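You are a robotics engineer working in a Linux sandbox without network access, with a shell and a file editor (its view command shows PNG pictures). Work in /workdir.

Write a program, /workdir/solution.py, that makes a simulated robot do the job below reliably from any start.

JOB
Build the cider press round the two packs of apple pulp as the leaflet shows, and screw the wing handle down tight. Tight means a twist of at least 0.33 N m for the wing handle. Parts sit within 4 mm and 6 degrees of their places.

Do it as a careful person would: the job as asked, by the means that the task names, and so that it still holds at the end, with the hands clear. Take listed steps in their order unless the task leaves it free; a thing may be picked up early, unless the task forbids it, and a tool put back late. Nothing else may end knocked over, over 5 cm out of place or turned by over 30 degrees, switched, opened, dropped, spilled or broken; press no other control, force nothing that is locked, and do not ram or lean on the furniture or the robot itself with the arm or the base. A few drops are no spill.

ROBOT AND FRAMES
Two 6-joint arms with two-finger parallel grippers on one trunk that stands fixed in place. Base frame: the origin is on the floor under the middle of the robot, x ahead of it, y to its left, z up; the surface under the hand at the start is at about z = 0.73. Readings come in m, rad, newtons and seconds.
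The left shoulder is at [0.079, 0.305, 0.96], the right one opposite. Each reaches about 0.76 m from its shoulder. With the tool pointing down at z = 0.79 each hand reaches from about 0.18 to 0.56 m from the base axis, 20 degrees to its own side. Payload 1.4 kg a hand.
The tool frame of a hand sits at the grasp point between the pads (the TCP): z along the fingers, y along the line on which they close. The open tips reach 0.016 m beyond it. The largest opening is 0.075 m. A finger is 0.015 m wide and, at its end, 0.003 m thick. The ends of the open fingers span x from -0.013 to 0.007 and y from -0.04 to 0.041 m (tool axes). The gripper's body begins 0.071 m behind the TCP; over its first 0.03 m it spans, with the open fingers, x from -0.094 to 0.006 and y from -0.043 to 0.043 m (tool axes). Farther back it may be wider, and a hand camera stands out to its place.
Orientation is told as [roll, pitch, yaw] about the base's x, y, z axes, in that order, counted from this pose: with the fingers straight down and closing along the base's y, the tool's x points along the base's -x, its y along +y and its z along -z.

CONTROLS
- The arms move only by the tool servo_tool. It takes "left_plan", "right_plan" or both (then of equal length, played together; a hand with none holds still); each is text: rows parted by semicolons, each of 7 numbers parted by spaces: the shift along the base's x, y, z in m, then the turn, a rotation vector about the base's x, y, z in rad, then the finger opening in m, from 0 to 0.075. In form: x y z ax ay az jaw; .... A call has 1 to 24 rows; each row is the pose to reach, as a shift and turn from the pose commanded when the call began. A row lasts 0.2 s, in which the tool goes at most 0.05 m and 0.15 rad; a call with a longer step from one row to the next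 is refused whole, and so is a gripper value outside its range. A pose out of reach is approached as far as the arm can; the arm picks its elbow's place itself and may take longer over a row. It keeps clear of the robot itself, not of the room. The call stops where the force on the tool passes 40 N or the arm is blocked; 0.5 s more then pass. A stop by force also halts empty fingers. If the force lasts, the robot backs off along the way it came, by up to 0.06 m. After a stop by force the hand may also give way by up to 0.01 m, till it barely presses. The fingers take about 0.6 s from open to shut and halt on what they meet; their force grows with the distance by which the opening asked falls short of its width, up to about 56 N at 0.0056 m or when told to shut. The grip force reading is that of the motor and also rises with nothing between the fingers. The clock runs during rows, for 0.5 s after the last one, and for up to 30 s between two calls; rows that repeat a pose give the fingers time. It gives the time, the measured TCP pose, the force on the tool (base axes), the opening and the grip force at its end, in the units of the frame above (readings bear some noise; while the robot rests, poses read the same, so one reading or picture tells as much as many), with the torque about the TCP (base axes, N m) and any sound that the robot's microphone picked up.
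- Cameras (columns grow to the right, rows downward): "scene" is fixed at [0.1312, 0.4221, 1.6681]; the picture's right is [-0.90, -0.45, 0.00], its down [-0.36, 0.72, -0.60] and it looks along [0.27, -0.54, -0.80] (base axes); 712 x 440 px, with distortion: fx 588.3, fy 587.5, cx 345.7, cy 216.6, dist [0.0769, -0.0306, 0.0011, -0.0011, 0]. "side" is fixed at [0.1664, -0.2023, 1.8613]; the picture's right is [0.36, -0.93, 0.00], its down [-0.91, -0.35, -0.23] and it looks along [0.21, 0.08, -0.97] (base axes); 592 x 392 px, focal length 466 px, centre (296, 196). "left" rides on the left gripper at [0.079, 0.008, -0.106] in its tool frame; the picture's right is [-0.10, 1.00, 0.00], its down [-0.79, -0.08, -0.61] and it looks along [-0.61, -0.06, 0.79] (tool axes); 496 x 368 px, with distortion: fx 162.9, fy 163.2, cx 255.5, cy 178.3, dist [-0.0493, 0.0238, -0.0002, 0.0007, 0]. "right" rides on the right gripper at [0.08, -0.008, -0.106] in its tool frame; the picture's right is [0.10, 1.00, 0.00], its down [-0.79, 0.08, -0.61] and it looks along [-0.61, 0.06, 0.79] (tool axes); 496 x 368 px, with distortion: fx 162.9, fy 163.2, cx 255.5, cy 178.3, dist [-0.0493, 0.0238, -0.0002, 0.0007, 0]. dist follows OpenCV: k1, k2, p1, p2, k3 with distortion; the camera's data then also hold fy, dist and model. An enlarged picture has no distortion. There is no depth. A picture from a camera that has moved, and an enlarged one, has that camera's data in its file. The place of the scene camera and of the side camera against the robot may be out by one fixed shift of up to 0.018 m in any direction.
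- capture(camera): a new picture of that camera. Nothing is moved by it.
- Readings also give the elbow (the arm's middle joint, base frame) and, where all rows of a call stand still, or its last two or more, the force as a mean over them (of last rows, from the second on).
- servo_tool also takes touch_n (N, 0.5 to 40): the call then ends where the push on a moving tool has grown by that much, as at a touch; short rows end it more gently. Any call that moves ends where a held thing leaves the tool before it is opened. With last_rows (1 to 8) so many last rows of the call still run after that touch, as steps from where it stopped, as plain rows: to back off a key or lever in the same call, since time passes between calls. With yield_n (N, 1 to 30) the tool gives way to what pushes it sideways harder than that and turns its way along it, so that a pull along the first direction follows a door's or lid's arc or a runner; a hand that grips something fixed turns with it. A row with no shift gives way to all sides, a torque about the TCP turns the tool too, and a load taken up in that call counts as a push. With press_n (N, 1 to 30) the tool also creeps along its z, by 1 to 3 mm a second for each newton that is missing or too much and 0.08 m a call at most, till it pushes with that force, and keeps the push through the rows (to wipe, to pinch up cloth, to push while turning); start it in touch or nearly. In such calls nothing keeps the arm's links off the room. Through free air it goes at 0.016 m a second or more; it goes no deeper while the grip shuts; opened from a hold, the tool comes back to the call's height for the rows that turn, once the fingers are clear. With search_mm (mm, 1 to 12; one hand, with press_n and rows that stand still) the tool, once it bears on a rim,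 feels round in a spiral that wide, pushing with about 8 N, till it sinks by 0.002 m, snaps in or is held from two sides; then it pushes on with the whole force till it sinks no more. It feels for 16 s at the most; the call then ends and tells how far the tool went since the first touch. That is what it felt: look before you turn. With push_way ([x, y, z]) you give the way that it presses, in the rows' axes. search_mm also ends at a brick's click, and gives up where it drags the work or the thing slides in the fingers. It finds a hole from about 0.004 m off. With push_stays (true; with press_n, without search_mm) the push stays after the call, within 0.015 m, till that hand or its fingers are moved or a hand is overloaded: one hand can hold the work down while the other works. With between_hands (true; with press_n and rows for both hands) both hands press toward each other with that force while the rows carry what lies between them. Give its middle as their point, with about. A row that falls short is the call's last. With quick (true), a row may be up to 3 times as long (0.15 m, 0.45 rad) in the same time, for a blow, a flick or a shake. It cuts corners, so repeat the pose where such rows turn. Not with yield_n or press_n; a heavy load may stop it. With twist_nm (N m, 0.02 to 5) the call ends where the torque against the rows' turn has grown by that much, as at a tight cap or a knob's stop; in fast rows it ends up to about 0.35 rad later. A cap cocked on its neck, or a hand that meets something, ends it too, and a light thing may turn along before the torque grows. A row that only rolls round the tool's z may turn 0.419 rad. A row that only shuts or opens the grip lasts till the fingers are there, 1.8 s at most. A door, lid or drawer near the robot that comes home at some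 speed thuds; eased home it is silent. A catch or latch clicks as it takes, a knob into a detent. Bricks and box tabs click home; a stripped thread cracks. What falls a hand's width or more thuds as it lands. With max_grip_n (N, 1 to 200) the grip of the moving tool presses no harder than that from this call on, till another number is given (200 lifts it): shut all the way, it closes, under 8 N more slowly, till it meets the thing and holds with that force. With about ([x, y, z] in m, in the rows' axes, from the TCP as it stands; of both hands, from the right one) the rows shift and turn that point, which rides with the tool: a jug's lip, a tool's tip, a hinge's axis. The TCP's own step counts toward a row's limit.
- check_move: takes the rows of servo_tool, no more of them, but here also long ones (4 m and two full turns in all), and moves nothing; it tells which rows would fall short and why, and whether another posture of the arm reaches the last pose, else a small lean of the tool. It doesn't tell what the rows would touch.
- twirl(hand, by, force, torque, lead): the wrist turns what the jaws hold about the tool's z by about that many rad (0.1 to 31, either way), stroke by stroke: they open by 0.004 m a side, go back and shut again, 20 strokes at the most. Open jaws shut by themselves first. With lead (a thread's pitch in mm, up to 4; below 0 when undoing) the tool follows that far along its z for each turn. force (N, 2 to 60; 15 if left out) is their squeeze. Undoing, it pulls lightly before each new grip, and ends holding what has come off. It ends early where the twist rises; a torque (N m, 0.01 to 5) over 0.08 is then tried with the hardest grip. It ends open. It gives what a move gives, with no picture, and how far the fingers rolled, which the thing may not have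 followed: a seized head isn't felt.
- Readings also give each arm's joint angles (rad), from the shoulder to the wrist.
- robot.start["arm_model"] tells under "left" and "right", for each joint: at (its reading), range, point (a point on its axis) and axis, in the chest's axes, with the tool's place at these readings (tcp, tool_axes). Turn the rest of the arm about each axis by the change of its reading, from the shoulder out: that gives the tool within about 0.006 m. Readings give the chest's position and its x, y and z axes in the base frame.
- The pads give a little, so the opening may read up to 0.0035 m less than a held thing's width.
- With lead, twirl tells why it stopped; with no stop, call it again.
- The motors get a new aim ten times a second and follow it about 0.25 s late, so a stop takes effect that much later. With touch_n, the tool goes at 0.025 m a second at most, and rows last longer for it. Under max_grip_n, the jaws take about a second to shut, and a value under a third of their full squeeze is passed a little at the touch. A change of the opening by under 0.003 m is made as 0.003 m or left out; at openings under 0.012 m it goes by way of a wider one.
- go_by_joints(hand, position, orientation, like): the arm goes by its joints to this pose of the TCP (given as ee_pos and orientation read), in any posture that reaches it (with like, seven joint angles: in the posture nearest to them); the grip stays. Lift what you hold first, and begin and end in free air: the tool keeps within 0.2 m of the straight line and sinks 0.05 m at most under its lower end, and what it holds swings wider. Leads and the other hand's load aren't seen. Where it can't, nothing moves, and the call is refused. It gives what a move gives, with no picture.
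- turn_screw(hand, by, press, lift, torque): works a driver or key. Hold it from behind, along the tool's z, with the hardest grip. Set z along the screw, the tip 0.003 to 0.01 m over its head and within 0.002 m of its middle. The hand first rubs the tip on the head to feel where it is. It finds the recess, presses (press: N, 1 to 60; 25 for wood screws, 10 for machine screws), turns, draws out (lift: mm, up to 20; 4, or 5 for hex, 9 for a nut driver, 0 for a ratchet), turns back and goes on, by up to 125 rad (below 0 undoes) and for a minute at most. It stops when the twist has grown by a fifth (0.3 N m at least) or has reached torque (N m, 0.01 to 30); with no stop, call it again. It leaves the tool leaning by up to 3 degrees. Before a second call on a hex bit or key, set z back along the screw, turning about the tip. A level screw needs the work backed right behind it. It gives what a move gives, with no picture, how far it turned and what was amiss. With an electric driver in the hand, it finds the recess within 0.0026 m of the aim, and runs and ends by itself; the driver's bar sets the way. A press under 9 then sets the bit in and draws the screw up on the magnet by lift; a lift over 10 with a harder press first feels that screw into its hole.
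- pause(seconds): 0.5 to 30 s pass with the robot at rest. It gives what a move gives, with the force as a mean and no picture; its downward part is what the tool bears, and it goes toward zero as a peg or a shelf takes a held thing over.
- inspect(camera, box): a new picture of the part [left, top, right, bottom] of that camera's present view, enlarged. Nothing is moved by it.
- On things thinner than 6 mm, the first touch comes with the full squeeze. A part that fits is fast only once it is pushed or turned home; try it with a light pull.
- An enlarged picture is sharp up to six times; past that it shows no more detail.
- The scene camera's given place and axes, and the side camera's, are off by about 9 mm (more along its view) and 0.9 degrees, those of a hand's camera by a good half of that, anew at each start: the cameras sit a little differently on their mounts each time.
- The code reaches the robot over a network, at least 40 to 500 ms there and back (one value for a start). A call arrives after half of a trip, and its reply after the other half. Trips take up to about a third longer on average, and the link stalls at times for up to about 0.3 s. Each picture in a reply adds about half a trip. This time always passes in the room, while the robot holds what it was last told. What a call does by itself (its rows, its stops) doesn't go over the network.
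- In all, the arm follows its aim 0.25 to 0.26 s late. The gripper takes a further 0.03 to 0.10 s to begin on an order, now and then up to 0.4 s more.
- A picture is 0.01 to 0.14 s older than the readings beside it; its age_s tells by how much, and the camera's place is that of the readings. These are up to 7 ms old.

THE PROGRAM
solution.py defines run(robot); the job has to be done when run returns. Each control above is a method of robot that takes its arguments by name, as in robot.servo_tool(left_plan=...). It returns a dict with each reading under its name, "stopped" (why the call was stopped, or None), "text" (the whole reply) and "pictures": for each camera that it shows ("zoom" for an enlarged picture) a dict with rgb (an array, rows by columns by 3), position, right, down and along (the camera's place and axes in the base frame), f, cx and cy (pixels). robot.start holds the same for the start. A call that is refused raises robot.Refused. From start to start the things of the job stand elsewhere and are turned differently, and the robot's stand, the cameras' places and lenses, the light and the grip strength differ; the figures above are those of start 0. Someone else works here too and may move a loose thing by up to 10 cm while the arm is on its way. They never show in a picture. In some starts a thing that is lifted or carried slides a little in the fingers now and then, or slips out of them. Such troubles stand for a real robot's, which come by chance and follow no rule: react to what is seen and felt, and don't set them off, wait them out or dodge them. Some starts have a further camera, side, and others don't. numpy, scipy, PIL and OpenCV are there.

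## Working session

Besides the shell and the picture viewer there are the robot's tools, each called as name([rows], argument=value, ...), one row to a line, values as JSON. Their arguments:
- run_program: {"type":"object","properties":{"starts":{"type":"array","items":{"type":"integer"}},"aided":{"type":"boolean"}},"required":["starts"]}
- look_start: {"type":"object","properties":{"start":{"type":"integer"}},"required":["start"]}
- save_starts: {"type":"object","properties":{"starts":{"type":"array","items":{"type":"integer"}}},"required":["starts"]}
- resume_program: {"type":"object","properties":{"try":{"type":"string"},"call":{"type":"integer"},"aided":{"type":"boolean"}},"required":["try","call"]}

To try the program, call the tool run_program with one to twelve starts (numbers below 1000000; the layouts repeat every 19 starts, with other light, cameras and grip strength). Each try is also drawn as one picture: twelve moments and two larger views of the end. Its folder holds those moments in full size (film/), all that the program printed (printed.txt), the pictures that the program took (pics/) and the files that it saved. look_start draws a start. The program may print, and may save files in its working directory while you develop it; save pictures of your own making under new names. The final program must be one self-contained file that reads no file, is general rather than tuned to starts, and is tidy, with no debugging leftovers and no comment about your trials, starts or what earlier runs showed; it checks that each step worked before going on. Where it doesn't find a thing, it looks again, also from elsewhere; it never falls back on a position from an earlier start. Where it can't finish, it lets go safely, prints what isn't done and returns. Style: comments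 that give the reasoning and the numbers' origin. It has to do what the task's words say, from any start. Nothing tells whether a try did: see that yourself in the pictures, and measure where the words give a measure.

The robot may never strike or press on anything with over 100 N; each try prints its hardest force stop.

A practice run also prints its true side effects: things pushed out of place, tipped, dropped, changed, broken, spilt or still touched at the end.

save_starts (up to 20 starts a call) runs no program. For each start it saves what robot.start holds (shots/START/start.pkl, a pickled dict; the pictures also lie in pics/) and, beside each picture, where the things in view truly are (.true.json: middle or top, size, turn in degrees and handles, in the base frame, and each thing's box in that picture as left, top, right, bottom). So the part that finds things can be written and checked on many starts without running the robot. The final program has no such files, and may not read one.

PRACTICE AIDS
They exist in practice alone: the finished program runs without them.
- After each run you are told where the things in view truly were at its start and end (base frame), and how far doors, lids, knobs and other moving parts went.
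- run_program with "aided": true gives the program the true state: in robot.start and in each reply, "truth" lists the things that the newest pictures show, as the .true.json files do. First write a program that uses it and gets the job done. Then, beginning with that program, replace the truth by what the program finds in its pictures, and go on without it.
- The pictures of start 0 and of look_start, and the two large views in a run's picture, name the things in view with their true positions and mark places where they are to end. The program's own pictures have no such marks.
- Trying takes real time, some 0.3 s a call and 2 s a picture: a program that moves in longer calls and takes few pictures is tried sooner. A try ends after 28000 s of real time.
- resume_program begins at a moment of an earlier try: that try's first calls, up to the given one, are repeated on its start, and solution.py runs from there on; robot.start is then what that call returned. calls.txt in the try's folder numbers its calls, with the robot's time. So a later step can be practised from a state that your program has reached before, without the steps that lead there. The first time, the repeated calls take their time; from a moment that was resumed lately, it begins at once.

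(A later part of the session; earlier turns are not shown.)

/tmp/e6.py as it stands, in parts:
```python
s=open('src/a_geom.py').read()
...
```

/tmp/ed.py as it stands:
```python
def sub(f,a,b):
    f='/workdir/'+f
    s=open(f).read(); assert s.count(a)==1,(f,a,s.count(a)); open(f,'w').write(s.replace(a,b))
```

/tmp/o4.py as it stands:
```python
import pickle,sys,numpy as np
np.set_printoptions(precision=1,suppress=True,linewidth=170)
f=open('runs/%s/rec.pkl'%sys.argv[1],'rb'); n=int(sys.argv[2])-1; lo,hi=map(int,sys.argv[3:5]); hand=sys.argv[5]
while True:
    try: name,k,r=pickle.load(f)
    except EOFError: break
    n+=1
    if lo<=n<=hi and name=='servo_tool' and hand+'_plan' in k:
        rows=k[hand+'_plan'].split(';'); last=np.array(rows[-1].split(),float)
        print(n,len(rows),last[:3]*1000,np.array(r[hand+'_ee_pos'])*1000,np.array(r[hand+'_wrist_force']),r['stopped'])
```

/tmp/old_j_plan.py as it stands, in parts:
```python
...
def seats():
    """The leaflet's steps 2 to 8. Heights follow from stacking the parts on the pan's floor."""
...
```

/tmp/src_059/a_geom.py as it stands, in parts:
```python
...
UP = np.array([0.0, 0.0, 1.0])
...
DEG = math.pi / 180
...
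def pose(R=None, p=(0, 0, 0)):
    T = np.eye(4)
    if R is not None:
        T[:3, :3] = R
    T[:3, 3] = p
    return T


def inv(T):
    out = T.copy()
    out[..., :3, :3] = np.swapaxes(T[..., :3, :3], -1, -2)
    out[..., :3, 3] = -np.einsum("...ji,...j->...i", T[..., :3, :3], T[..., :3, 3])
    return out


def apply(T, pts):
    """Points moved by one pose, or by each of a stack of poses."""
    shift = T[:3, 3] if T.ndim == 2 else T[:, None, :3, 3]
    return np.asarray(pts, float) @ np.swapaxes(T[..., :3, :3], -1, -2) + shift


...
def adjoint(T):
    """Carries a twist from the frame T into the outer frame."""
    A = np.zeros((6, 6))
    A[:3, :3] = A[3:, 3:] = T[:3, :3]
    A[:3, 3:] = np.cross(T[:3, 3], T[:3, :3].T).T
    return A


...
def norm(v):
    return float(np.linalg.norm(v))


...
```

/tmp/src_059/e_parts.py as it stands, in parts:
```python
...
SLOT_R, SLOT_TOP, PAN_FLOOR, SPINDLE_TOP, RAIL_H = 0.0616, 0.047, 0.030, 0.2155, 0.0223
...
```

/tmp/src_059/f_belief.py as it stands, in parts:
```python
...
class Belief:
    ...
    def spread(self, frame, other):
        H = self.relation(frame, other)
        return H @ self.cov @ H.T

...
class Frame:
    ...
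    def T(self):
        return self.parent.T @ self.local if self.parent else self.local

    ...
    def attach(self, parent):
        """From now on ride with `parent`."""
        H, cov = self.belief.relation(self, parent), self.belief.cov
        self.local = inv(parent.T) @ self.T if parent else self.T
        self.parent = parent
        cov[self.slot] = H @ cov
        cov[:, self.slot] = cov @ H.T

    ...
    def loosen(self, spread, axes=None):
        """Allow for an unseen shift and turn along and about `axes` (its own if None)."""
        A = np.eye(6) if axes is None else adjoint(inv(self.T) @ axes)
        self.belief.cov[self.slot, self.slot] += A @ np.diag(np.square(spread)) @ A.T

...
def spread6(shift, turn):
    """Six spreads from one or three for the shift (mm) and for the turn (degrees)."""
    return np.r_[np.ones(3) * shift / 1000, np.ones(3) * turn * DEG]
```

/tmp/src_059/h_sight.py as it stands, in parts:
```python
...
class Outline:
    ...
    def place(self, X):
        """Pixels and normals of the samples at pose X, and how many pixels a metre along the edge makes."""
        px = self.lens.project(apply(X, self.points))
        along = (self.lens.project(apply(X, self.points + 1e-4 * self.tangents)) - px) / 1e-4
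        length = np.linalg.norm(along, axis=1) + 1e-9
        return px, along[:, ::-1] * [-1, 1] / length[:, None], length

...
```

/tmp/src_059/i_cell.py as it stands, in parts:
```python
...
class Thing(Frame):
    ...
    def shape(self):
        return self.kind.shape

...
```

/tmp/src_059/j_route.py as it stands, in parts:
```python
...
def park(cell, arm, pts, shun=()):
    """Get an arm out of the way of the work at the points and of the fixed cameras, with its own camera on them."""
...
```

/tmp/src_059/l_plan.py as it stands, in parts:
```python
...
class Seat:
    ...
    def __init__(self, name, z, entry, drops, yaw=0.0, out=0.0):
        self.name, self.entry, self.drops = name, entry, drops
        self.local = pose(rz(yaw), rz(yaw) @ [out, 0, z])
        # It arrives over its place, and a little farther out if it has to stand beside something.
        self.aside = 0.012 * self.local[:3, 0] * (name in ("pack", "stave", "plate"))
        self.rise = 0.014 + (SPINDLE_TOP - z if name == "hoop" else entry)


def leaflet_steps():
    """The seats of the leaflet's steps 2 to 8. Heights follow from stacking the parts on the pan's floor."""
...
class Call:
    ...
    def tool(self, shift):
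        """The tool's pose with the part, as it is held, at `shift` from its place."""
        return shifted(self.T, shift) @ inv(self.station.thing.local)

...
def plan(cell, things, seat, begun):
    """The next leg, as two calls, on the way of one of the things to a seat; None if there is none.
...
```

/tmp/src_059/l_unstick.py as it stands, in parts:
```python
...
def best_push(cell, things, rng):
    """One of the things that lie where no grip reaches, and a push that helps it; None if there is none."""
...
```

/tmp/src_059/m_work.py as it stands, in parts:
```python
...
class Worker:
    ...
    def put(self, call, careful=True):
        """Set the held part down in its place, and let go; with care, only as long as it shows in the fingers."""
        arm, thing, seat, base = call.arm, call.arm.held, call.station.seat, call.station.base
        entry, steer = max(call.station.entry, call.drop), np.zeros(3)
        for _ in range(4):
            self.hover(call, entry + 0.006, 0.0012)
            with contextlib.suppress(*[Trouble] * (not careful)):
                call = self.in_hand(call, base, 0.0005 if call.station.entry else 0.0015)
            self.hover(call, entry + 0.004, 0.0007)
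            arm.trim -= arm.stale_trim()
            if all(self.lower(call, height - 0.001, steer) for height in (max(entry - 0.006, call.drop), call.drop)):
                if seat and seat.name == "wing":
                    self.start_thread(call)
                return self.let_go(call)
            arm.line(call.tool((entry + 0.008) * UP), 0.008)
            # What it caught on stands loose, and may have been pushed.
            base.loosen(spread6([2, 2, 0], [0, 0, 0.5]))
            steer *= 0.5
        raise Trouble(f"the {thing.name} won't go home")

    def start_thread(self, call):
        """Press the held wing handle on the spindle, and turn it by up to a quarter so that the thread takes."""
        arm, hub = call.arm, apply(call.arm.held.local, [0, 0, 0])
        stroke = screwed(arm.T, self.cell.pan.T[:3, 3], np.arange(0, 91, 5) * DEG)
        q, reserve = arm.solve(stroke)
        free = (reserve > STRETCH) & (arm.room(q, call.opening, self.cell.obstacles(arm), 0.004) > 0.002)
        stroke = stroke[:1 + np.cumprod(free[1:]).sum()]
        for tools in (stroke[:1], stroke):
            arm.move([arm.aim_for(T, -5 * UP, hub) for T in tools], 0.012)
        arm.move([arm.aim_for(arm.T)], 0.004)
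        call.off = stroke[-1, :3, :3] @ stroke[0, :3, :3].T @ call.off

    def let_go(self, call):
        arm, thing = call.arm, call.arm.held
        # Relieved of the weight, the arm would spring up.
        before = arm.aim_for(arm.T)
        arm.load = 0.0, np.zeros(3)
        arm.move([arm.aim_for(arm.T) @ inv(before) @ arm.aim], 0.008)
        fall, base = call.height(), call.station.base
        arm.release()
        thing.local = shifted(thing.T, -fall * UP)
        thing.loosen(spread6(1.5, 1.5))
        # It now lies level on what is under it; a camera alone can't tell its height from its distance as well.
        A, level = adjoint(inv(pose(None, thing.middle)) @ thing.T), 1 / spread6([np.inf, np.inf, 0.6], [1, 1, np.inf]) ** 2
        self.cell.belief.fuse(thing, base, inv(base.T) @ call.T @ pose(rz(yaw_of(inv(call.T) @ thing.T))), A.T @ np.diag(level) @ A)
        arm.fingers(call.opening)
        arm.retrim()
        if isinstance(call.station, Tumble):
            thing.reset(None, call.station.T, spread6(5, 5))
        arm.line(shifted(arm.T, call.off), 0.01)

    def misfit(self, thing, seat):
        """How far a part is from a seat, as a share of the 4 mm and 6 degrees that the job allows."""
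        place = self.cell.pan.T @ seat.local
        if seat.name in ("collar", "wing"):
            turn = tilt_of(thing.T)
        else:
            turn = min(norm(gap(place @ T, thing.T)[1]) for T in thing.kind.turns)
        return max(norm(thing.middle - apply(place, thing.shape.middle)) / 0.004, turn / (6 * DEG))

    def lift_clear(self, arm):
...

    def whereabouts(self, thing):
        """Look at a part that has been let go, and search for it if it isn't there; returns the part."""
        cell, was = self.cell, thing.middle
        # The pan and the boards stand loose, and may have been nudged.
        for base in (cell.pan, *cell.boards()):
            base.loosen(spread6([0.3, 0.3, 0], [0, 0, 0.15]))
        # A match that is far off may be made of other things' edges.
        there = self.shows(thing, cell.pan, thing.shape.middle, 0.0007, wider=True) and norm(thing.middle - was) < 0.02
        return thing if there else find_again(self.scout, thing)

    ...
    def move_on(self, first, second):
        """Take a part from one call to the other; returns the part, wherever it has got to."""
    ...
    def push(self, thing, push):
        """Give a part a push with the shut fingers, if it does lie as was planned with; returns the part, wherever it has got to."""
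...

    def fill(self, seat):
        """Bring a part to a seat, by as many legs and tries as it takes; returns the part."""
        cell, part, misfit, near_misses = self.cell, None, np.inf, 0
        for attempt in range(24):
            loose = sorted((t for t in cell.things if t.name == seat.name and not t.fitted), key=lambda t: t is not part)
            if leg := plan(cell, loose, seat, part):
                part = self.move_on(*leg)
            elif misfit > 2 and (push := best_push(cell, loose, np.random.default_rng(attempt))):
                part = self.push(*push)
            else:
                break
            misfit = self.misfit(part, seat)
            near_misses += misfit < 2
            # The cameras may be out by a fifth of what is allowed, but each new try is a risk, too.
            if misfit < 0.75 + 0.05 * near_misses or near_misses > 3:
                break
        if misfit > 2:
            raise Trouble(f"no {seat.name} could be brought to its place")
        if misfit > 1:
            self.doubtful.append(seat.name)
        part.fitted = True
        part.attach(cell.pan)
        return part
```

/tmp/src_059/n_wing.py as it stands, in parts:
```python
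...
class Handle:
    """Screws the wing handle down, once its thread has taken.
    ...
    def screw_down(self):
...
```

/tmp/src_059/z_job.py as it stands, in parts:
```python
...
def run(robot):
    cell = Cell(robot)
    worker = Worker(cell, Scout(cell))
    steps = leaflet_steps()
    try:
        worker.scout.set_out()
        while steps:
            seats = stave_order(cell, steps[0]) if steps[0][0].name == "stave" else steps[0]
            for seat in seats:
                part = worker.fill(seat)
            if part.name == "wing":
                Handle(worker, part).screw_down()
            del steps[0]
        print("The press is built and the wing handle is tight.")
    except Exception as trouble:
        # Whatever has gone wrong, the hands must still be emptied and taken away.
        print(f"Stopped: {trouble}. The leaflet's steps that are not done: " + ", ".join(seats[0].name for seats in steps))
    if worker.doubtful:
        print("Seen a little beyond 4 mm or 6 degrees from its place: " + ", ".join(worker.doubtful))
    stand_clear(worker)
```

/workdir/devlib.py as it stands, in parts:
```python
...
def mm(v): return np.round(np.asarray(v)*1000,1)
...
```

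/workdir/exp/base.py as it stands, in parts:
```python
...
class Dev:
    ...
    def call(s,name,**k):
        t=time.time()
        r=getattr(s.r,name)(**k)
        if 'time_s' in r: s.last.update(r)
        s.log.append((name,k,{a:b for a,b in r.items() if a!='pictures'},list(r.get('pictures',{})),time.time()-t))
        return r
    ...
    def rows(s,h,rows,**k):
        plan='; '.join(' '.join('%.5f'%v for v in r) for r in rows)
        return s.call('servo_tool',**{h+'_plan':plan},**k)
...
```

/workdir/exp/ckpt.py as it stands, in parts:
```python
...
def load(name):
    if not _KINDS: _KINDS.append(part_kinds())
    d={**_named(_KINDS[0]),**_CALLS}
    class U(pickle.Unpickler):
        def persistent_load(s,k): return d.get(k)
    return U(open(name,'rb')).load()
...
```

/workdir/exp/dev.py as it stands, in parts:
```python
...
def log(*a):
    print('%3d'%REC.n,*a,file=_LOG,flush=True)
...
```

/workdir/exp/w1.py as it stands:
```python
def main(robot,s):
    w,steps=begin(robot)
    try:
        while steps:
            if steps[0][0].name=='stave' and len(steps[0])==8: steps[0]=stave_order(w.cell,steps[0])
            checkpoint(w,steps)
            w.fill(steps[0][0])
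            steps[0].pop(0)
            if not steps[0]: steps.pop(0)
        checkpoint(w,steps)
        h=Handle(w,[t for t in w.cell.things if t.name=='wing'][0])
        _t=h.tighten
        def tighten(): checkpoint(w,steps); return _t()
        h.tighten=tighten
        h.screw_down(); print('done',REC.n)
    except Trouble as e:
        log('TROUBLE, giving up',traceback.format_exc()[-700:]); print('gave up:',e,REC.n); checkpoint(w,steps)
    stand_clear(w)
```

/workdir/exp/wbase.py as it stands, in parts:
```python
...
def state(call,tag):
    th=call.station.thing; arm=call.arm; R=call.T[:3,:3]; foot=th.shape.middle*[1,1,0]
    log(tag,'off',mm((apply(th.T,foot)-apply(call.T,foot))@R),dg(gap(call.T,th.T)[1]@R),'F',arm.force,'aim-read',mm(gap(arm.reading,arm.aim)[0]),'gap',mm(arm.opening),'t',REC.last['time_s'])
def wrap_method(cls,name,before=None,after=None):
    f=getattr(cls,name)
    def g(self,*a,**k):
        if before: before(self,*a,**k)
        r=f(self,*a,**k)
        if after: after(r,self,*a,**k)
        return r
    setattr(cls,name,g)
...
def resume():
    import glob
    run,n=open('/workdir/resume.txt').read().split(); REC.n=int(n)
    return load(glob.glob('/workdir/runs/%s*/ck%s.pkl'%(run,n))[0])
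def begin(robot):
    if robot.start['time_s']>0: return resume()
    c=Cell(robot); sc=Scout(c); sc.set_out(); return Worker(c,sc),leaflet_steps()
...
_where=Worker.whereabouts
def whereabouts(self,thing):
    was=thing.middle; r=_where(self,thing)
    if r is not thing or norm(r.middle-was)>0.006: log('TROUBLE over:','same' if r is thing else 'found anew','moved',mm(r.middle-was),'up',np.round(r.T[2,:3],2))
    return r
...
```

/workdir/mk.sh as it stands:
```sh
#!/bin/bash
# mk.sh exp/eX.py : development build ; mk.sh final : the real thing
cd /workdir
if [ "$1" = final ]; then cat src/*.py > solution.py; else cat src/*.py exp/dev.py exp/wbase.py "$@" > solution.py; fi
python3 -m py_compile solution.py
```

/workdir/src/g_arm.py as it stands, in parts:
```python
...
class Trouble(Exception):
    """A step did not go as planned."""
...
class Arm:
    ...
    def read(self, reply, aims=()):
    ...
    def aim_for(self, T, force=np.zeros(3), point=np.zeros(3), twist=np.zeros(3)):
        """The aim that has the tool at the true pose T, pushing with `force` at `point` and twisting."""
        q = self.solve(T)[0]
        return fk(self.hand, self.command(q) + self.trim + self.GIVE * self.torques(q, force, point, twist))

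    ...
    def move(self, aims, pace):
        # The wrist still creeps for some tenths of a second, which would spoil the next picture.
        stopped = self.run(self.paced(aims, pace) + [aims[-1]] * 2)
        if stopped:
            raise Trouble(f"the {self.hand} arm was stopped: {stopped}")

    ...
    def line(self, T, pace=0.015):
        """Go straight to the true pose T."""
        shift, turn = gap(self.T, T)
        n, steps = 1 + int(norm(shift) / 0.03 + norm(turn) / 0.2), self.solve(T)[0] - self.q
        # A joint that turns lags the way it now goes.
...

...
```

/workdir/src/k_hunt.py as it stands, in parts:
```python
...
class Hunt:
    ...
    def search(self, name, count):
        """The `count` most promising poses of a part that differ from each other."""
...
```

```bash
cd /workdir && cat > /tmp/tr2.py <<'E'
# believed against true offset (middle) at the last lowering and after release
import pickle,sys,re,numpy as np
e=lambda a:np.exp(1j*np.radians(a)); rows=[]
num=lambda s:np.array(s.split(),float)
for run in sys.argv[1:]:
    f=open('runs/%s/rec.pkl'%run,'rb'); n=-1; tr={}; pan=None
    if len(run.split('_'))>2: pass
    while True:
        try: name,k,r=pickle.load(f)
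        except EOFError: break
        n+=1; T=r.get('truth') or []
        if isinstance(T,dict): T=T.get('things',T)
        for t in T:
            if t['name']=='press pan': pan=t
        a=pan['yaw']+90; sp=complex(*pan['centre'][:2])*1000+12.3*e(a)
        for t in T:
            for nm,R,z in (('pack',28.2,807),('plate',29.6,872)):
                if nm in t['name']:
                    p=(complex(*t['centre'][:2])*1000-sp)/e(a); s=1 if p.real>0 else -1; d=p*s-R; dz=t['centre'][2]*1000-z
                    if abs(d)<12 and dz<25: tr.setdefault((nm,s),[]).append((n,np.array([d.real,d.imag,dz])))
    def true(key,n):
        L=[v for m,v in tr.get(key,[]) if n-1<=m<=n]; return L[-1] if L else None
    key=None
    for l in open('runs/%s/log.txt'%run):
        n=int(l.split()[0])
        if m:=re.search(r'PLAN (\w+) (-?\d+) .*> \S+ +\S+ (.*) (SEAT|REST)',l): key=(m[1],1 if m[2]=='0' else -1) if m[1] in('pack','plate') and m[4]=='SEAT' else None; info=m[3]; low=None
        elif key and (m:=re.search(r'(?:lower to .*|aligned.*) off \[([^\]]*)\]',l)): low=(n,num(m[1]))
        elif key and (m:=re.search(r'SEATED (pack|plate) \[([^\]]*)\]',l)) and low:
            a,b=true(key,low[0]),true(key,n)
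            print(run[4:],key,info,'| hang bel',low[1],'true',None if a is None else a.round(1),'| after bel',num(m[2]),'true',None if b is None else b.round(1))
            if a is not None and b is not None: rows.append(np.r_[low[1][:2],a[:2],num(m[2])[:2],b[:2]])
            low=None
R=np.array(rows); rms=lambda x:np.sqrt((x**2).mean(0)).round(1)
print('rms: servo',rms(R[:,:2]),'belief in hand',rms(R[:,2:4]-R[:,:2]),'release',rms(R[:,6:]-R[:,2:4]),'belief after',rms(R[:,6:]-R[:,4:6]),'final',rms(R[:,6:]),'max',np.hypot(*R[:,6:].T).max().round(1))
E
python3 /tmp/tr2.py 060_start99 060_start102 060_start100 060_start103 060_start87 060_start85
```

```text
start99 ('pack', 1) e37 o22 d1 c0.2 | hang bel [ 0.  -0.7 -0.2] true [ 0.7 -1.   1. ] | after bel [-0.4  0.4  0. ] true [-0.2  0.1  0. ]
start99 ('pack', -1) e37 o12 d5 c0.9 | hang bel [-1.7  0.   5.8] true [-1.8  0.3  6. ] | after bel [ 0.5 -3.2 -0.2] true [-0.1 -2.9  0. ]
start99 ('pack', -1) e37 o12 d5 c0.9 | hang bel [-0.1 -0.   7.3] true [0.2 0.  7. ] | after bel [ 1.2 -3.8 -0.2] true [ 0.9 -3.1  0. ]
start99 ('pack', -1) e37 o12 d5 c0.9 | hang bel [ 0.1 -0.6  8.1] true [0.2 0.  9. ] | after bel [ 3.5 -3.5 -0.1] true [ 3.  -2.3  0. ]
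start99 ('pack', -1) e37 o12 d5 c0.9 | hang bel [-1.1  0.1  4.5] true [-1.8  0.3  6. ] | after bel [ 1.4 -2.5 -0.3] true [ 1.  -2.1  0. ]
start99 ('plate', 1) e45 o15 d7 c0.5 | hang bel [0.6 0.6 5.4] true [ 0.4 -0.2  7. ] | after bel [-0.9 -0.1 -0.8] true [-0.7 -1.   0. ]
start99 ('plate', -1) e67 o22 d12 c1.4 | hang bel [-0.1 -0.   9.7] true [-0.1  0.9 11. ] | after bel [-0.1  2.1 -0.7] true [-0.8  3.   0. ]
start102 ('pack', 1) e82 o22 d1 c0.6 | hang bel [0.2 1.2 1.5] true [1. 2. 2.] | after bel [-0.2  2.5 -0.1] true [0.2 3.1 0. ]
start102 ('pack', -1) e89 o12 d5 c0.7 | hang bel [-0.8  0.4  2.9] true [-0.6  1.1  4. ] | after bel [-0.7  0.5  0.1] true [-1.6  1.3  0. ]
start102 ('plate', 1) e37 o15 d12 c0.7 | hang bel [ 0.3 -0.   9.8] true [ 0.3 -1.1 11. ] | after bel [-1.3  1.1 -0.3] true [-1.6  0.1  0. ]
start102 ('plate', -1) e67 o15 d1 c0.5 | hang bel [-0.3  0.1 -0.6] true [-1.1  1.   1. ] | after bel [-0.3  0.3 -0.6] true [-1.1  1.   0. ]
start100 ('pack', 1) e74 o22 d1 c0.3 | hang bel [ 1.1 -0.4  0.5] true [1.1 1.7 1. ] | after bel [0.7 0.3 0. ] true [2.  1.9 0. ]
start100 ('pack', -1) e89 o12 d5 c2.1 | hang bel [-0.5  0.3  5.6] true [-1.6 -0.   7. ] | after bel [ 0.8 -2.8  0.2] true [ 0.2 -3.7  0. ]
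start100 ('plate', 1) -0.01] e37 o15 d12 c0.7 | hang bel [ 0.6  0.4 11.1] true [ 0.6  1.9 13. ] | after bel [-1.8 -0.9 -0.1] true [-1.1  0.5  0. ]
start100 ('plate', -1) -0.02] e45 o12 d4 c0.6 | hang bel [-0.4 -0.4  4.5] true [-1.8 -0.8  5. ] | after bel [ 0.8  0.6 -0.8] true [-0.   0.6  0. ]
start103 ('pack', 1) -0.23] e60 o22 d1 c0.3 | hang bel [-0.8  1.   0.3] true [0.1 1.4 1. ] | after bel [-0.9 -0.9 -0.2] true [-0.2 -0.6  0. ]
start103 ('pack', -1) -0.18] e37 o12 d1 c1.1 | hang bel [-0.2  1.1  1.6] true [-1.6  1.   2. ] | after bel [-1.1  0.  -0.2] true [-1.8  0.   0. ]
start103 ('plate', 1) -0.2 ] e67 o15 d12 c0.9 | hang bel [-0.3  0.5  9.8] true [-1.3  1.4 11. ] | after bel [-1.4  1.1 -0.5] true [-1.3  1.4  0. ]
start103 ('plate', -1) -0.19] e89 o22 d7 c1.4 | hang bel [-0.   0.4  4.7] true [-0.2 -0.4  6. ] | after bel [ 0.4 -0.3 -0.2] true [-0.2 -0.4  0. ]
start87 ('pack', 1)  ] e37 o22 d1 c0.5 | hang bel [ 1.3 -0.6  1.6] true [ 1.8 -0.9  2. ] | after bel [ 0.8 -0.4 -0.2] true [ 1.8 -0.9  0. ]
start87 ('pack', -1) -0.01] e37 o22 d1 c2.9 | hang bel [1.1 0.5 3.8] true [0.4 0.7 4. ] | after bel [ 1.4 -1.1 -0.2] true [ 1.1 -1.4  0. ]
start87 ('plate', 1) -0.03] e37 o15 d12 c0.7 | hang bel [-1.3 -0.6 11.3] true [-1.7 -1.6 12. ] | after bel [-1.3 -0.1 -0.4] true [-0.7 -1.7  0. ]
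start87 ('plate', -1) -0.05] e67 o12 d7 c1.2 | hang bel [-0.6  0.7  3.9] true [-0.9  1.7  5. ] | after bel [-0.7  1.8 -0.5] true [-0.9  1.7  0. ]
start85 ('pack', 1) e75 o22 d1 c0.2 | hang bel [-0.3 -0.2 -0.1] true [-0.5  0.1  1. ] | after bel [-0.6 -0.5  0.3] true [-0.5  0.1  0. ]
start85 ('pack', -1) e89 o12 d5 c0.9 | hang bel [ 1.3 -0.9  2.7] true [ 1.2 -1.1  4. ] | after bel [1.6 0.4 0. ] true [1.1 0.9 0. ]
start85 ('plate', 1) e37 o15 d12 c0.7 | hang bel [-1.5  1.9 10. ] true [-2.1  4.1 10. ] | after bel [-1.5  3.8 -0.5] true [-2.1  4.1  0. ]
start85 ('plate', 1) e22 o15 d1 c0.2 | hang bel [ 0.7 -0.5 -0.2] true [0.1 0.2 2. ] | after bel [-0.1  0.2 -0.4] true [-0.9  0.1  0. ]
start85 ('plate', -1) e37 o12 d4 c0.6 | hang bel [-0.2 -0.3  2.2] true [-1.3 -0.2  3. ] | after bel [-1.2  1.3 -0.3] true [-1.3  0.8  0. ]
rms: servo [0.8 0.7] belief in hand [0.7 0.9] release [1.2 1.6] belief after [0.6 0.8] final [1.2 1.9] max 4.6
```

```bash
cd /workdir && python3 /tmp/o4.py 060_start100 0 449 458 right; echo; python3 /tmp/o4.py 060_start99 0 281 289 left; echo;  python3 /tmp/o4.py 060_start99 0 830 837 right; echo; python3 /tmp/o4.py 060_start102 0 468 474 left; grep -E "^(45[2-7]) " runs/060_start100/log.txt | cut -c1-170
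```

```text
449 3 [-0.1 -0.6 -2.3] [490.3  -3.5 930. ] [-2.1 -1.8 -1.7] None
450 3 [ 0.7 -0.1 -1. ] [491.1  -3.3 929.1] [-1.6 -0.8 -0.3] None
451 3 [-0.7  0.6  0.8] [491.   -3.  929.1] [ 0.8 -1.1 -0.6] None
452 6 [ -0.1  -0.1 -10.1] [491.   -2.9 922.3] [-0.5  1.4  0.8] None
453 3 [-0.   0.1 -3. ] [490.9  -2.8 917.8] [ 0.2 -0.6  1. ] None
454 3 [-0.2  0.4 -2.3] [491.   -2.2 916.4] [-1.2  0.2  0.8] None
455 3 [-0.   0.1 -3. ] [491.2  -2.3 913.1] [-0.2 -0.6  0. ] None
456 3 [-1.5 -0.6 -3.5] [489.3  -2.6 908.5] [ 1.3  2.  -0.2] None
457 2 [0. 0. 0.] [489.4  -2.8 908.4] [ 0.4  0.4 -0.4] None
458 9 [-41.2   7.8  30.4] [450.    5.9 937.3] [2.7 2.1 2. ] None

281 3 [ 0.2 -0.1  3. ] [506.2  48.2 875.5] [-1.3 -0.1 -3.2] None
282 6 [ -0.2  -0.1 -11.8] [506.5  47.3 869.6] [-0.2  0.5 -1.3] None
283 5 [-2.7  2.4 -2.4] [502.9  50.2 864.9] [-2.3 -0.3 -1.9] None
284 3 [ 2.  -2.4  3.1] [506.6  48.2 867.5] [ 1.4  0.4 -2.2] None
285 5 [ 0.2  0.1 -6.8] [507.1  48.2 863.2] [-1.4  0.4 -2.2] None
286 3 [ 0.1  0.1 -3. ] [506.9  48.1 859.8] [ 1.  -0.3 -2.2] None
287 6 [ -6.3   6.9 -17.2] [504.7  49.7 853.7] [0.8 0.9 0.7] None
288 2 [0. 0. 0.] [504.4  49.5 853.8] [-1.5  0.8 -0.8] None
289 9 [-5.8 40.8 32.1] [499.7  89.3 883.2] [ 1.3 -0.2 -0.1] None

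830 3 [ 0.9 -0.5  3.8] [510.4  12.7 929.4] [-1.9 -0.4 -0.4] None
831 3 [-0.6 -0.9 -3.5] [509.8  11.1 921.5] [3.7 0.5 0.6] None
832 3 [-0.4  1.1  5.3] [509.7  11.7 927.1] [-0.5  1.5 -0.8] None
833 7 [ -0.1   0.8 -15.1] [509.6  11.7 914.9] [ 0.2  0.3 -1.1] None
834 5 [ 0.   0.2 -5.3] [509.3  12.1 908.5] [2.6 1.3 0.2] None
835 3 [-0.3 -1.2 -3.3] [509.9  11.5 906. ] [2.  1.7 0.6] None
836 2 [0. 0. 0.] [509.8  11.6 907.2] [ 1.2  0.8 -0.7] None
837 8 [  2.  -20.8  45.4] [511.4  -6.6 957.5] [-2.9  0.3 -0.6] None

468 6 [ 0.4 -0.9 -8.7] [501.7 155.9 899.4] [-1.1  0.8 -1.3] None
469 3 [-0.1 -0.1 -3. ] [502.7 155.4 896.7] [ 1.  -0.8  0.6] None
470 3 [ 0.   0.1 -2.3] [502.3 155.9 894.6] [-0.1 -0.3  0. ] None
471 3 [ 0.   0.1 -3. ] [502.  155.7 891.2] [-1.1  1.  -0.8] None
472 3 [-2.1  0.6 -3.3] [501.  155.8 888.7] [-0.3 -0.7 -1. ] None
473 2 [0. 0. 0.] [500.8 155.8 888.6] [-1.6  0.6  0.5] None
474 9 [-40.8  -4.3  31.2] [462.3 151.4 919.5] [ 2.1  0.2 -0.9] None
453 lower to 16 True off [ 0.4 -0.3 15.9] [-0.04 -0.07 -0.24] F [ 0.2 -0.6  1. ] aim-read [1.4 0.8 0.3] gap 59.1 t 763.3
453 lower from off [ 0.4 -0.3 15.9] [-0.04 -0.07 -0.24] F [ 0.2 -0.6  1. ] aim-read [1.4 0.8 0.3] gap 59.1 t 763.3
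455 lower to 11 True off [ 0.6  0.4 11.1] [ 0.06 -0.09 -0.18] F [-0.2 -0.6  0. ] aim-read [ 0.7  0.7 -0.2] gap 59.1 t 765.9
```

```bash
cd /workdir && grep -n "fitted\|doubtful" src/*.py exp/dev.py exp/wbase.py | cut -c1-170; sed -n 99,135p src/j_route.py; sed -n 168,205p src/k_hunt.py; sed -n 1,12p src/k_find.py
```

```text
src/e_parts.py:3:# of the parts. Each part's frame has z up as it is fitted in the press, with its
src/i_cell.py:5:        self.kind, self.fitted = kind, False
src/k_hunt.py:186:        for other in [t for t in cell.things if t.name in WEIGHTS and not t.fitted and not attempt]:
src/l_plan.py:383:    stave = next(t for t in cell.things if t.name == "stave" and not t.fitted)
src/m_work.py:13:        self.cell, self.scout, self.width, self.doubtful = cell, scout, 0.0, []
src/m_work.py:294:            loose = sorted((t for t in cell.things if t.name == seat.name and not t.fitted), key=lambda t: t is not part)
src/m_work.py:309:            self.doubtful.append(seat.name)
src/m_work.py:310:        part.fitted = True
src/z_job.py:33:    if worker.doubtful:
src/z_job.py:34:        print("Seen a little beyond 4 mm or 6 degrees from its place: " + ", ".join(worker.doubtful))
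def travel(cell, arm, T):
    """Take the tool to the pose T, round whatever is in the way."""
    q, reserve = arm.solve(T)
    for margin in (0.014, 0.008, 0.004) if reserve > 0 else ():
        if path := route(cell, arm, q, margin):
            return arm.follow(path, margin / 0.014)
    raise Trouble(f"no free way for the {arm.hand} arm")


def good_postures(arm, merit):
    """Joint angles with the hand well over the table, best first by merit(q, frames); drawn at random and refined."""
    rng = np.random.default_rng(3)
    low, high = np.array([-1.3, -1.0, -1.0, -2.0, -1.15, -1.8]), np.array([1.3, 1.4, 1.2, -0.2, 1.15, 1.8])
    q, kept, merits = rng.uniform(low, high, (20000, 6)), np.zeros((0, 6)), np.zeros(0)
    for scatter in (0.2, 0.1, 0):
        frames = arm.stand @ links(arm.hand, q)
        back, reserve = arm.solve(frames[:, 6])
        up = (frames[:, 6, 2, 3] > TABLE_Z + 0.13) & (frames[:, 6, 0, 3] > 0.1)
        up &= (reserve > 0.12) & (np.abs(back - q).max(1) < 1e-6)
        kept, merits = np.vstack([kept, q[up]]), np.r_[merits, merit(q[up], frames[up])]
        best = np.argsort(-merits)[:1500]
        kept, merits = kept[best], merits[best]
        q = np.clip(np.repeat(kept[:150], 20, 0) + scatter * rng.normal(size=(3000, 6)), low, high)
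    return kept


def take_posture(cell, arm, postures, shun=()):
    """Go to the first of the postures that has room, also from the bodies in `shun`, and a way to it."""
    margins = itertools.chain((0.014, 0.014, 0.008), itertools.repeat(0.004, 12))
    for batch in np.array_split(postures, 30):
        roomy = arm.room(batch, 0.075, cell.obstacles(arm) + list(shun), 0.035) >= 0.035
        for q, margin in zip(batch[roomy][:2], margins):
            with contextlib.suppress(Trouble):
                if path := route(cell, arm, q, margin):
                    return arm.follow(path, margin / 0.014)
    raise Trouble(f"no free place for the {arm.hand} arm")

def find_again(scout, thing, guesses=()):
    """Search for a part that may not be where it was, and for those that it has upset; returns the part."""
    cell, spot = scout.cell, np.r_[thing.middle[:2], TABLE_Z]
    missing, found, shots, aim = [(thing.name, [thing.T, *guesses], spot)], [], [], spot
    cell.forget(thing)
    for attempt, enough in enumerate((0.85, 0.75, 0.7, 0.66, 0.62)):
        arm, half = cell.arms["left" if aim[1] > 0 else "right"], 0.15 if aim is spot else 0.08
        if attempt == 2 and abs(aim[1]) < 0.2:
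            arm = cell.other(arm)
        pts = patch(aim, half, half, 0.12)
        # The part may be anywhere within 10 cm and more, so the hands keep over that ground.
        with cell.keeping_over(patch(spot, 0.14, 0.14, 0.12)):
            with contextlib.suppress(Trouble):
                park(cell, cell.other(arm), pts)
            fresh = scout.views(arm, pts, 3)
        for shot, mark in itertools.product(fresh, [cell.pan, *cell.boards()]):
            cell.track(shot, mark)
        shots += fresh
        for other in [t for t in cell.things if t.name in WEIGHTS and not t.fitted and not attempt]:
            if norm((other.middle - spot)[:2]) < 0.17 and (fits := cell.reconcile(other, fresh)) and support(fits) < 0.4:
                missing.append((other.name, [other.T], np.r_[other.middle[:2], TABLE_Z]))
                cell.forget(other)
        while missing:
            name, guesses, place = missing[0]
            rating, T = Hunt(cell, shots[-10:], place).best(scout, name, guesses, place)
            if rating < enough:
                # Next a closer look at the best match, and a wide one, by turns.
                aim = spot if attempt % 2 else np.r_[apply(T, cell.kinds[name].shape.middle)[:2], TABLE_Z]
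                break
            found.append(scout.examine(name, T, shots)[0])
            del missing[0]
        else:
            break
    for shot in shots:
        cell.belief.retire(shot)
    if missing:
        found += scout.find([name for name, *_ in missing])
    return next(t for t in found if t.name == thing.name)
# ------------------------------------------------------------ finding things
def level_grid(low, high, step):
    """Points [row, column, 2] of a level plane; rows run along x and columns along y."""
    return np.stack(np.meshgrid(*(np.arange(a, b, step) for a, b in zip(low, high)), indexing="ij"), -1)


def patch(middle, half_x, half_y, height):
    """Points all through a box that stands on `middle`."""
    steps = np.linspace(-1, 1, 4)
    return np.array(list(itertools.product(half_x * steps, half_y * steps, (0, height)))) + middle
```

```bash
cd /workdir && cat > /tmp/e1.py <<'E'
exec(open('/tmp/ed.py').read())
sub('src/l_plan.py','''        self.rise = 0.014 + (SPINDLE_TOP - z if name == "hoop" else entry)
''','''        self.rise = 0.014 + (SPINDLE_TOP - z if name == "hoop" else entry)
        # These have more play than the job allows, so nothing but the hand centres them.
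        self.roomy = name in ("pack", "plate")
''')
sub('src/i_cell.py','''        self.kind, self.fitted = kind, False''','''        self.kind, self.seat = kind, None    # the seat that it has been fitted in''')
sub('src/k_hunt.py','not t.fitted','not t.seat')
sub('src/l_plan.py','not t.fitted','not t.seat')
sub('src/m_work.py','cell, scout, 0.0, []','cell, scout, 0.0, {}')
sub('src/m_work.py','''                if seat and seat.name == "wing":
                    self.start_thread(call)
''','''                if seat and seat.name == "wing":
                    self.start_thread(call)
                elif seat and seat.roomy:
                    self.centre(call)
''')
sub('src/m_work.py','''    def start_thread(self, call):''','''    def centre(self, call):
        """See that the held part ends its way down right over its place.

        The joints' friction draws it aside by a millimetre or two, but much alike
        each time; so it is lifted and lowered again with the aim set against that.
        """
        arm, foot, height, steer = call.arm, call.arm.held.shape.middle * [1, 1, 0], call.drop - 0.001, np.zeros(3)
        if arm.held.name == "pack":
            # It has to stand before the aim is relieved of its weight, or it would swing aside.
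            height = -0.002
            arm.line(call.tool(height * UP), 0.004)
        for enough in (0.0009, 0.0011, 0.0013, 0.0016, 0.002):
            miss = (apply(arm.held.T, foot) - apply(call.T, foot)) * [1, 1, 0]
            if norm(miss) < enough:
                break
            steer = np.clip(steer - 0.7 * miss, -0.003, 0.003)
            for above in (0.006, 0):
                arm.line(call.tool(steer + (height + above) * UP), 0.004)

    def start_thread(self, call):''')
sub('src/m_work.py','''        # Relieved of the weight, the arm would spring up.
        before = arm.aim_for(arm.T)
        arm.load = 0.0, np.zeros(3)
        arm.move([arm.aim_for(arm.T) @ inv(before) @ arm.aim], 0.008)
''','''        # Relieved of the weight, the arm would spring up; but a plate is light, and a new aim would spoil its centring.
        before = arm.aim_for(arm.T)
        arm.load = 0.0, np.zeros(3)
        if thing.name != "plate":
            arm.move([arm.aim_for(arm.T) @ inv(before) @ arm.aim], 0.008)
''')
sub('src/m_work.py','''        return max(norm(thing.middle - apply(place, thing.shape.middle)) / 0.004, turn / (6 * DEG))
''','''        # Where nothing bounds the part, it may lie farther off than it is seen.
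        shift = norm(thing.middle - apply(place, thing.shape.middle)) + 0.0007 * seat.roomy
        return max(shift / 0.004, turn / (6 * DEG))
''')
s=open('src/m_work.py').read(); i=s.index('    def fill(self, seat):')
s=s[:i]+'''    def fill(self, seat, part=None):
        """Bring a part to a seat, by as many legs and tries as it takes; `part` is one that has been put there before."""
        cell, near_misses = self.cell, 0
        for attempt in itertools.count():
            misfit = self.misfit(part, seat) if part else np.inf
            near_misses += misfit < 2
            # The cameras may be out by a fifth of what is allowed, but each new try is a risk, too.
            if misfit < 0.75 + 0.05 * near_misses or near_misses > 3 or attempt == 24:
                break
            loose = sorted((t for t in cell.things if t.name == seat.name and not t.seat), key=lambda t: t is not part)
            if leg := plan(cell, loose, seat, part):
                part = self.move_on(*leg)
            elif misfit > 2 and (push := best_push(cell, loose, np.random.default_rng(attempt))):
                part = self.push(*push)
            else:
                break
        if misfit > 2:
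            raise Trouble(f"no {seat.name} could be brought to its place")
        self.misfits[seat], part.seat = misfit, seat
        part.attach(cell.pan)
        return part

    def review(self, seats):
        """Look at a step's parts again with the hands out of the way, before the next step covers them; put right what is off."""
        cell = self.cell
        for _ in range(3):
            parts = [t for t in cell.things if t.seat in seats]
            for arm in cell.arms.values():
                with contextlib.suppress(Trouble):
                    park(cell, arm, np.vstack([apply(t.T, t.shape.corners) for t in parts]))
            for part in parts:
                # Its neighbour, or the hand that brought that, may have nudged it.
                part.loosen(spread6([2, 2, 0], [0, 0, 2]), pose(None, part.middle))
                seat, part.seat = part.seat, None
                seen = self.whereabouts(part, 0.0004)
                moved = self.misfit(seen, seat) >= 0.8
                self.fill(seat, seen)
                if moved:
                    break
            else:
                return
'''
open('src/m_work.py','w').write(s)
sub('src/m_work.py','self.width, self.doubtful =','self.width, self.misfits =')
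sub('src/m_work.py','def whereabouts(self, thing):','def whereabouts(self, thing, enough=0.0007):')
sub('src/m_work.py','thing.shape.middle, 0.0007, wider=True)','thing.shape.middle, enough, wider=True)')
sub('src/z_job.py','''            if part.name == "wing":
                Handle(worker, part).screw_down()
''','''            if seats[0].roomy:
                worker.review(seats)
            elif part.name == "wing":
                Handle(worker, part).screw_down()
''')
sub('src/z_job.py','''    if worker.doubtful:
        print("Seen a little beyond 4 mm or 6 degrees from its place: " + ", ".join(worker.doubtful))
''','''    if doubtful := [seat.name for seat, misfit in worker.misfits.items() if misfit > 1]:
        print("Perhaps a little beyond 4 mm or 6 degrees from its place: " + ", ".join(doubtful))
''')
sub('exp/wbase.py','''def whereabouts(self,thing):
    was=thing.middle; r=_where(self,thing)''','''def whereabouts(self,thing,*a):
    was=thing.middle; r=_where(self,thing,*a)
    if a: log('REVIEW',thing.name,'moved',mm(r.middle-was),'sigma',mm(np.sqrt(np.diag(adjoint(pose(None,-r.shape.middle))@self.cell.belief.spread(r,self.cell.pan)@adjoint(pose(None,-r.shape.middle)).T))[:3]))''')
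open('exp/wbase.py','a').write('''wrap_method(Worker,'centre',before=lambda w,call: state(call,'centre from'),after=lambda r,w,call: state(call,'aligned'))
''')
sub('exp/wbase.py','''    return load(glob.glob('/workdir/runs/%s*/ck%s.pkl'%(run,n))[0])''','''    w,steps=load(glob.glob('/workdir/runs/%s*/ck%s.pkl'%(run,n))[0])
    return w,steps''')
sub('exp/w1.py','''            w.fill(steps[0][0])
            steps[0].pop(0)
            if not steps[0]: steps.pop(0)
''','''            w.fill(steps[0][0])
            last=steps[0].pop(0)
            if not steps[0]:
                steps.pop(0)
                if last.roomy: w.review([t.seat for t in w.cell.things if t.seat and t.name==last.name])
''')
open('exp/w4.py','w').write('''def main(robot,s):
    """Packs only."""
    w,steps=begin(robot)
    for seat in steps[0]: w.fill(seat)
    w.review(steps[0]); print('ok',REC.n)
''')
E
python3 /tmp/e1.py && grep -n "\.seat\b" src/*.py | grep -v "station.seat\|t.seat" | cut -c1-140; ./mk.sh exp/w4.py
```

```text
src/i_cell.py:5:        self.kind, self.seat = kind, None    # the seat that it has been fitted in
src/l_plan.py:57:        self.thing, self.base, self.local, self.entry, self.seat = thing, base, local, entry, seat
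```

```bash
cd /workdir && python3 - <<'E'
exec(open('/tmp/ed.py').read())
sub('exp/wbase.py','''    return w,steps
def begin''','''    if not hasattr(w,'misfits'):
        w.misfits={}
        for t in w.cell.things: t.seat=leaflet_steps()[1][0] if t.fitted else None
        for seats in steps:
            for s in seats: s.roomy=s.name in('pack','plate')
    return w,steps
def begin''')
E
./mk.sh exp/w4.py
```

```text
(no output)
```

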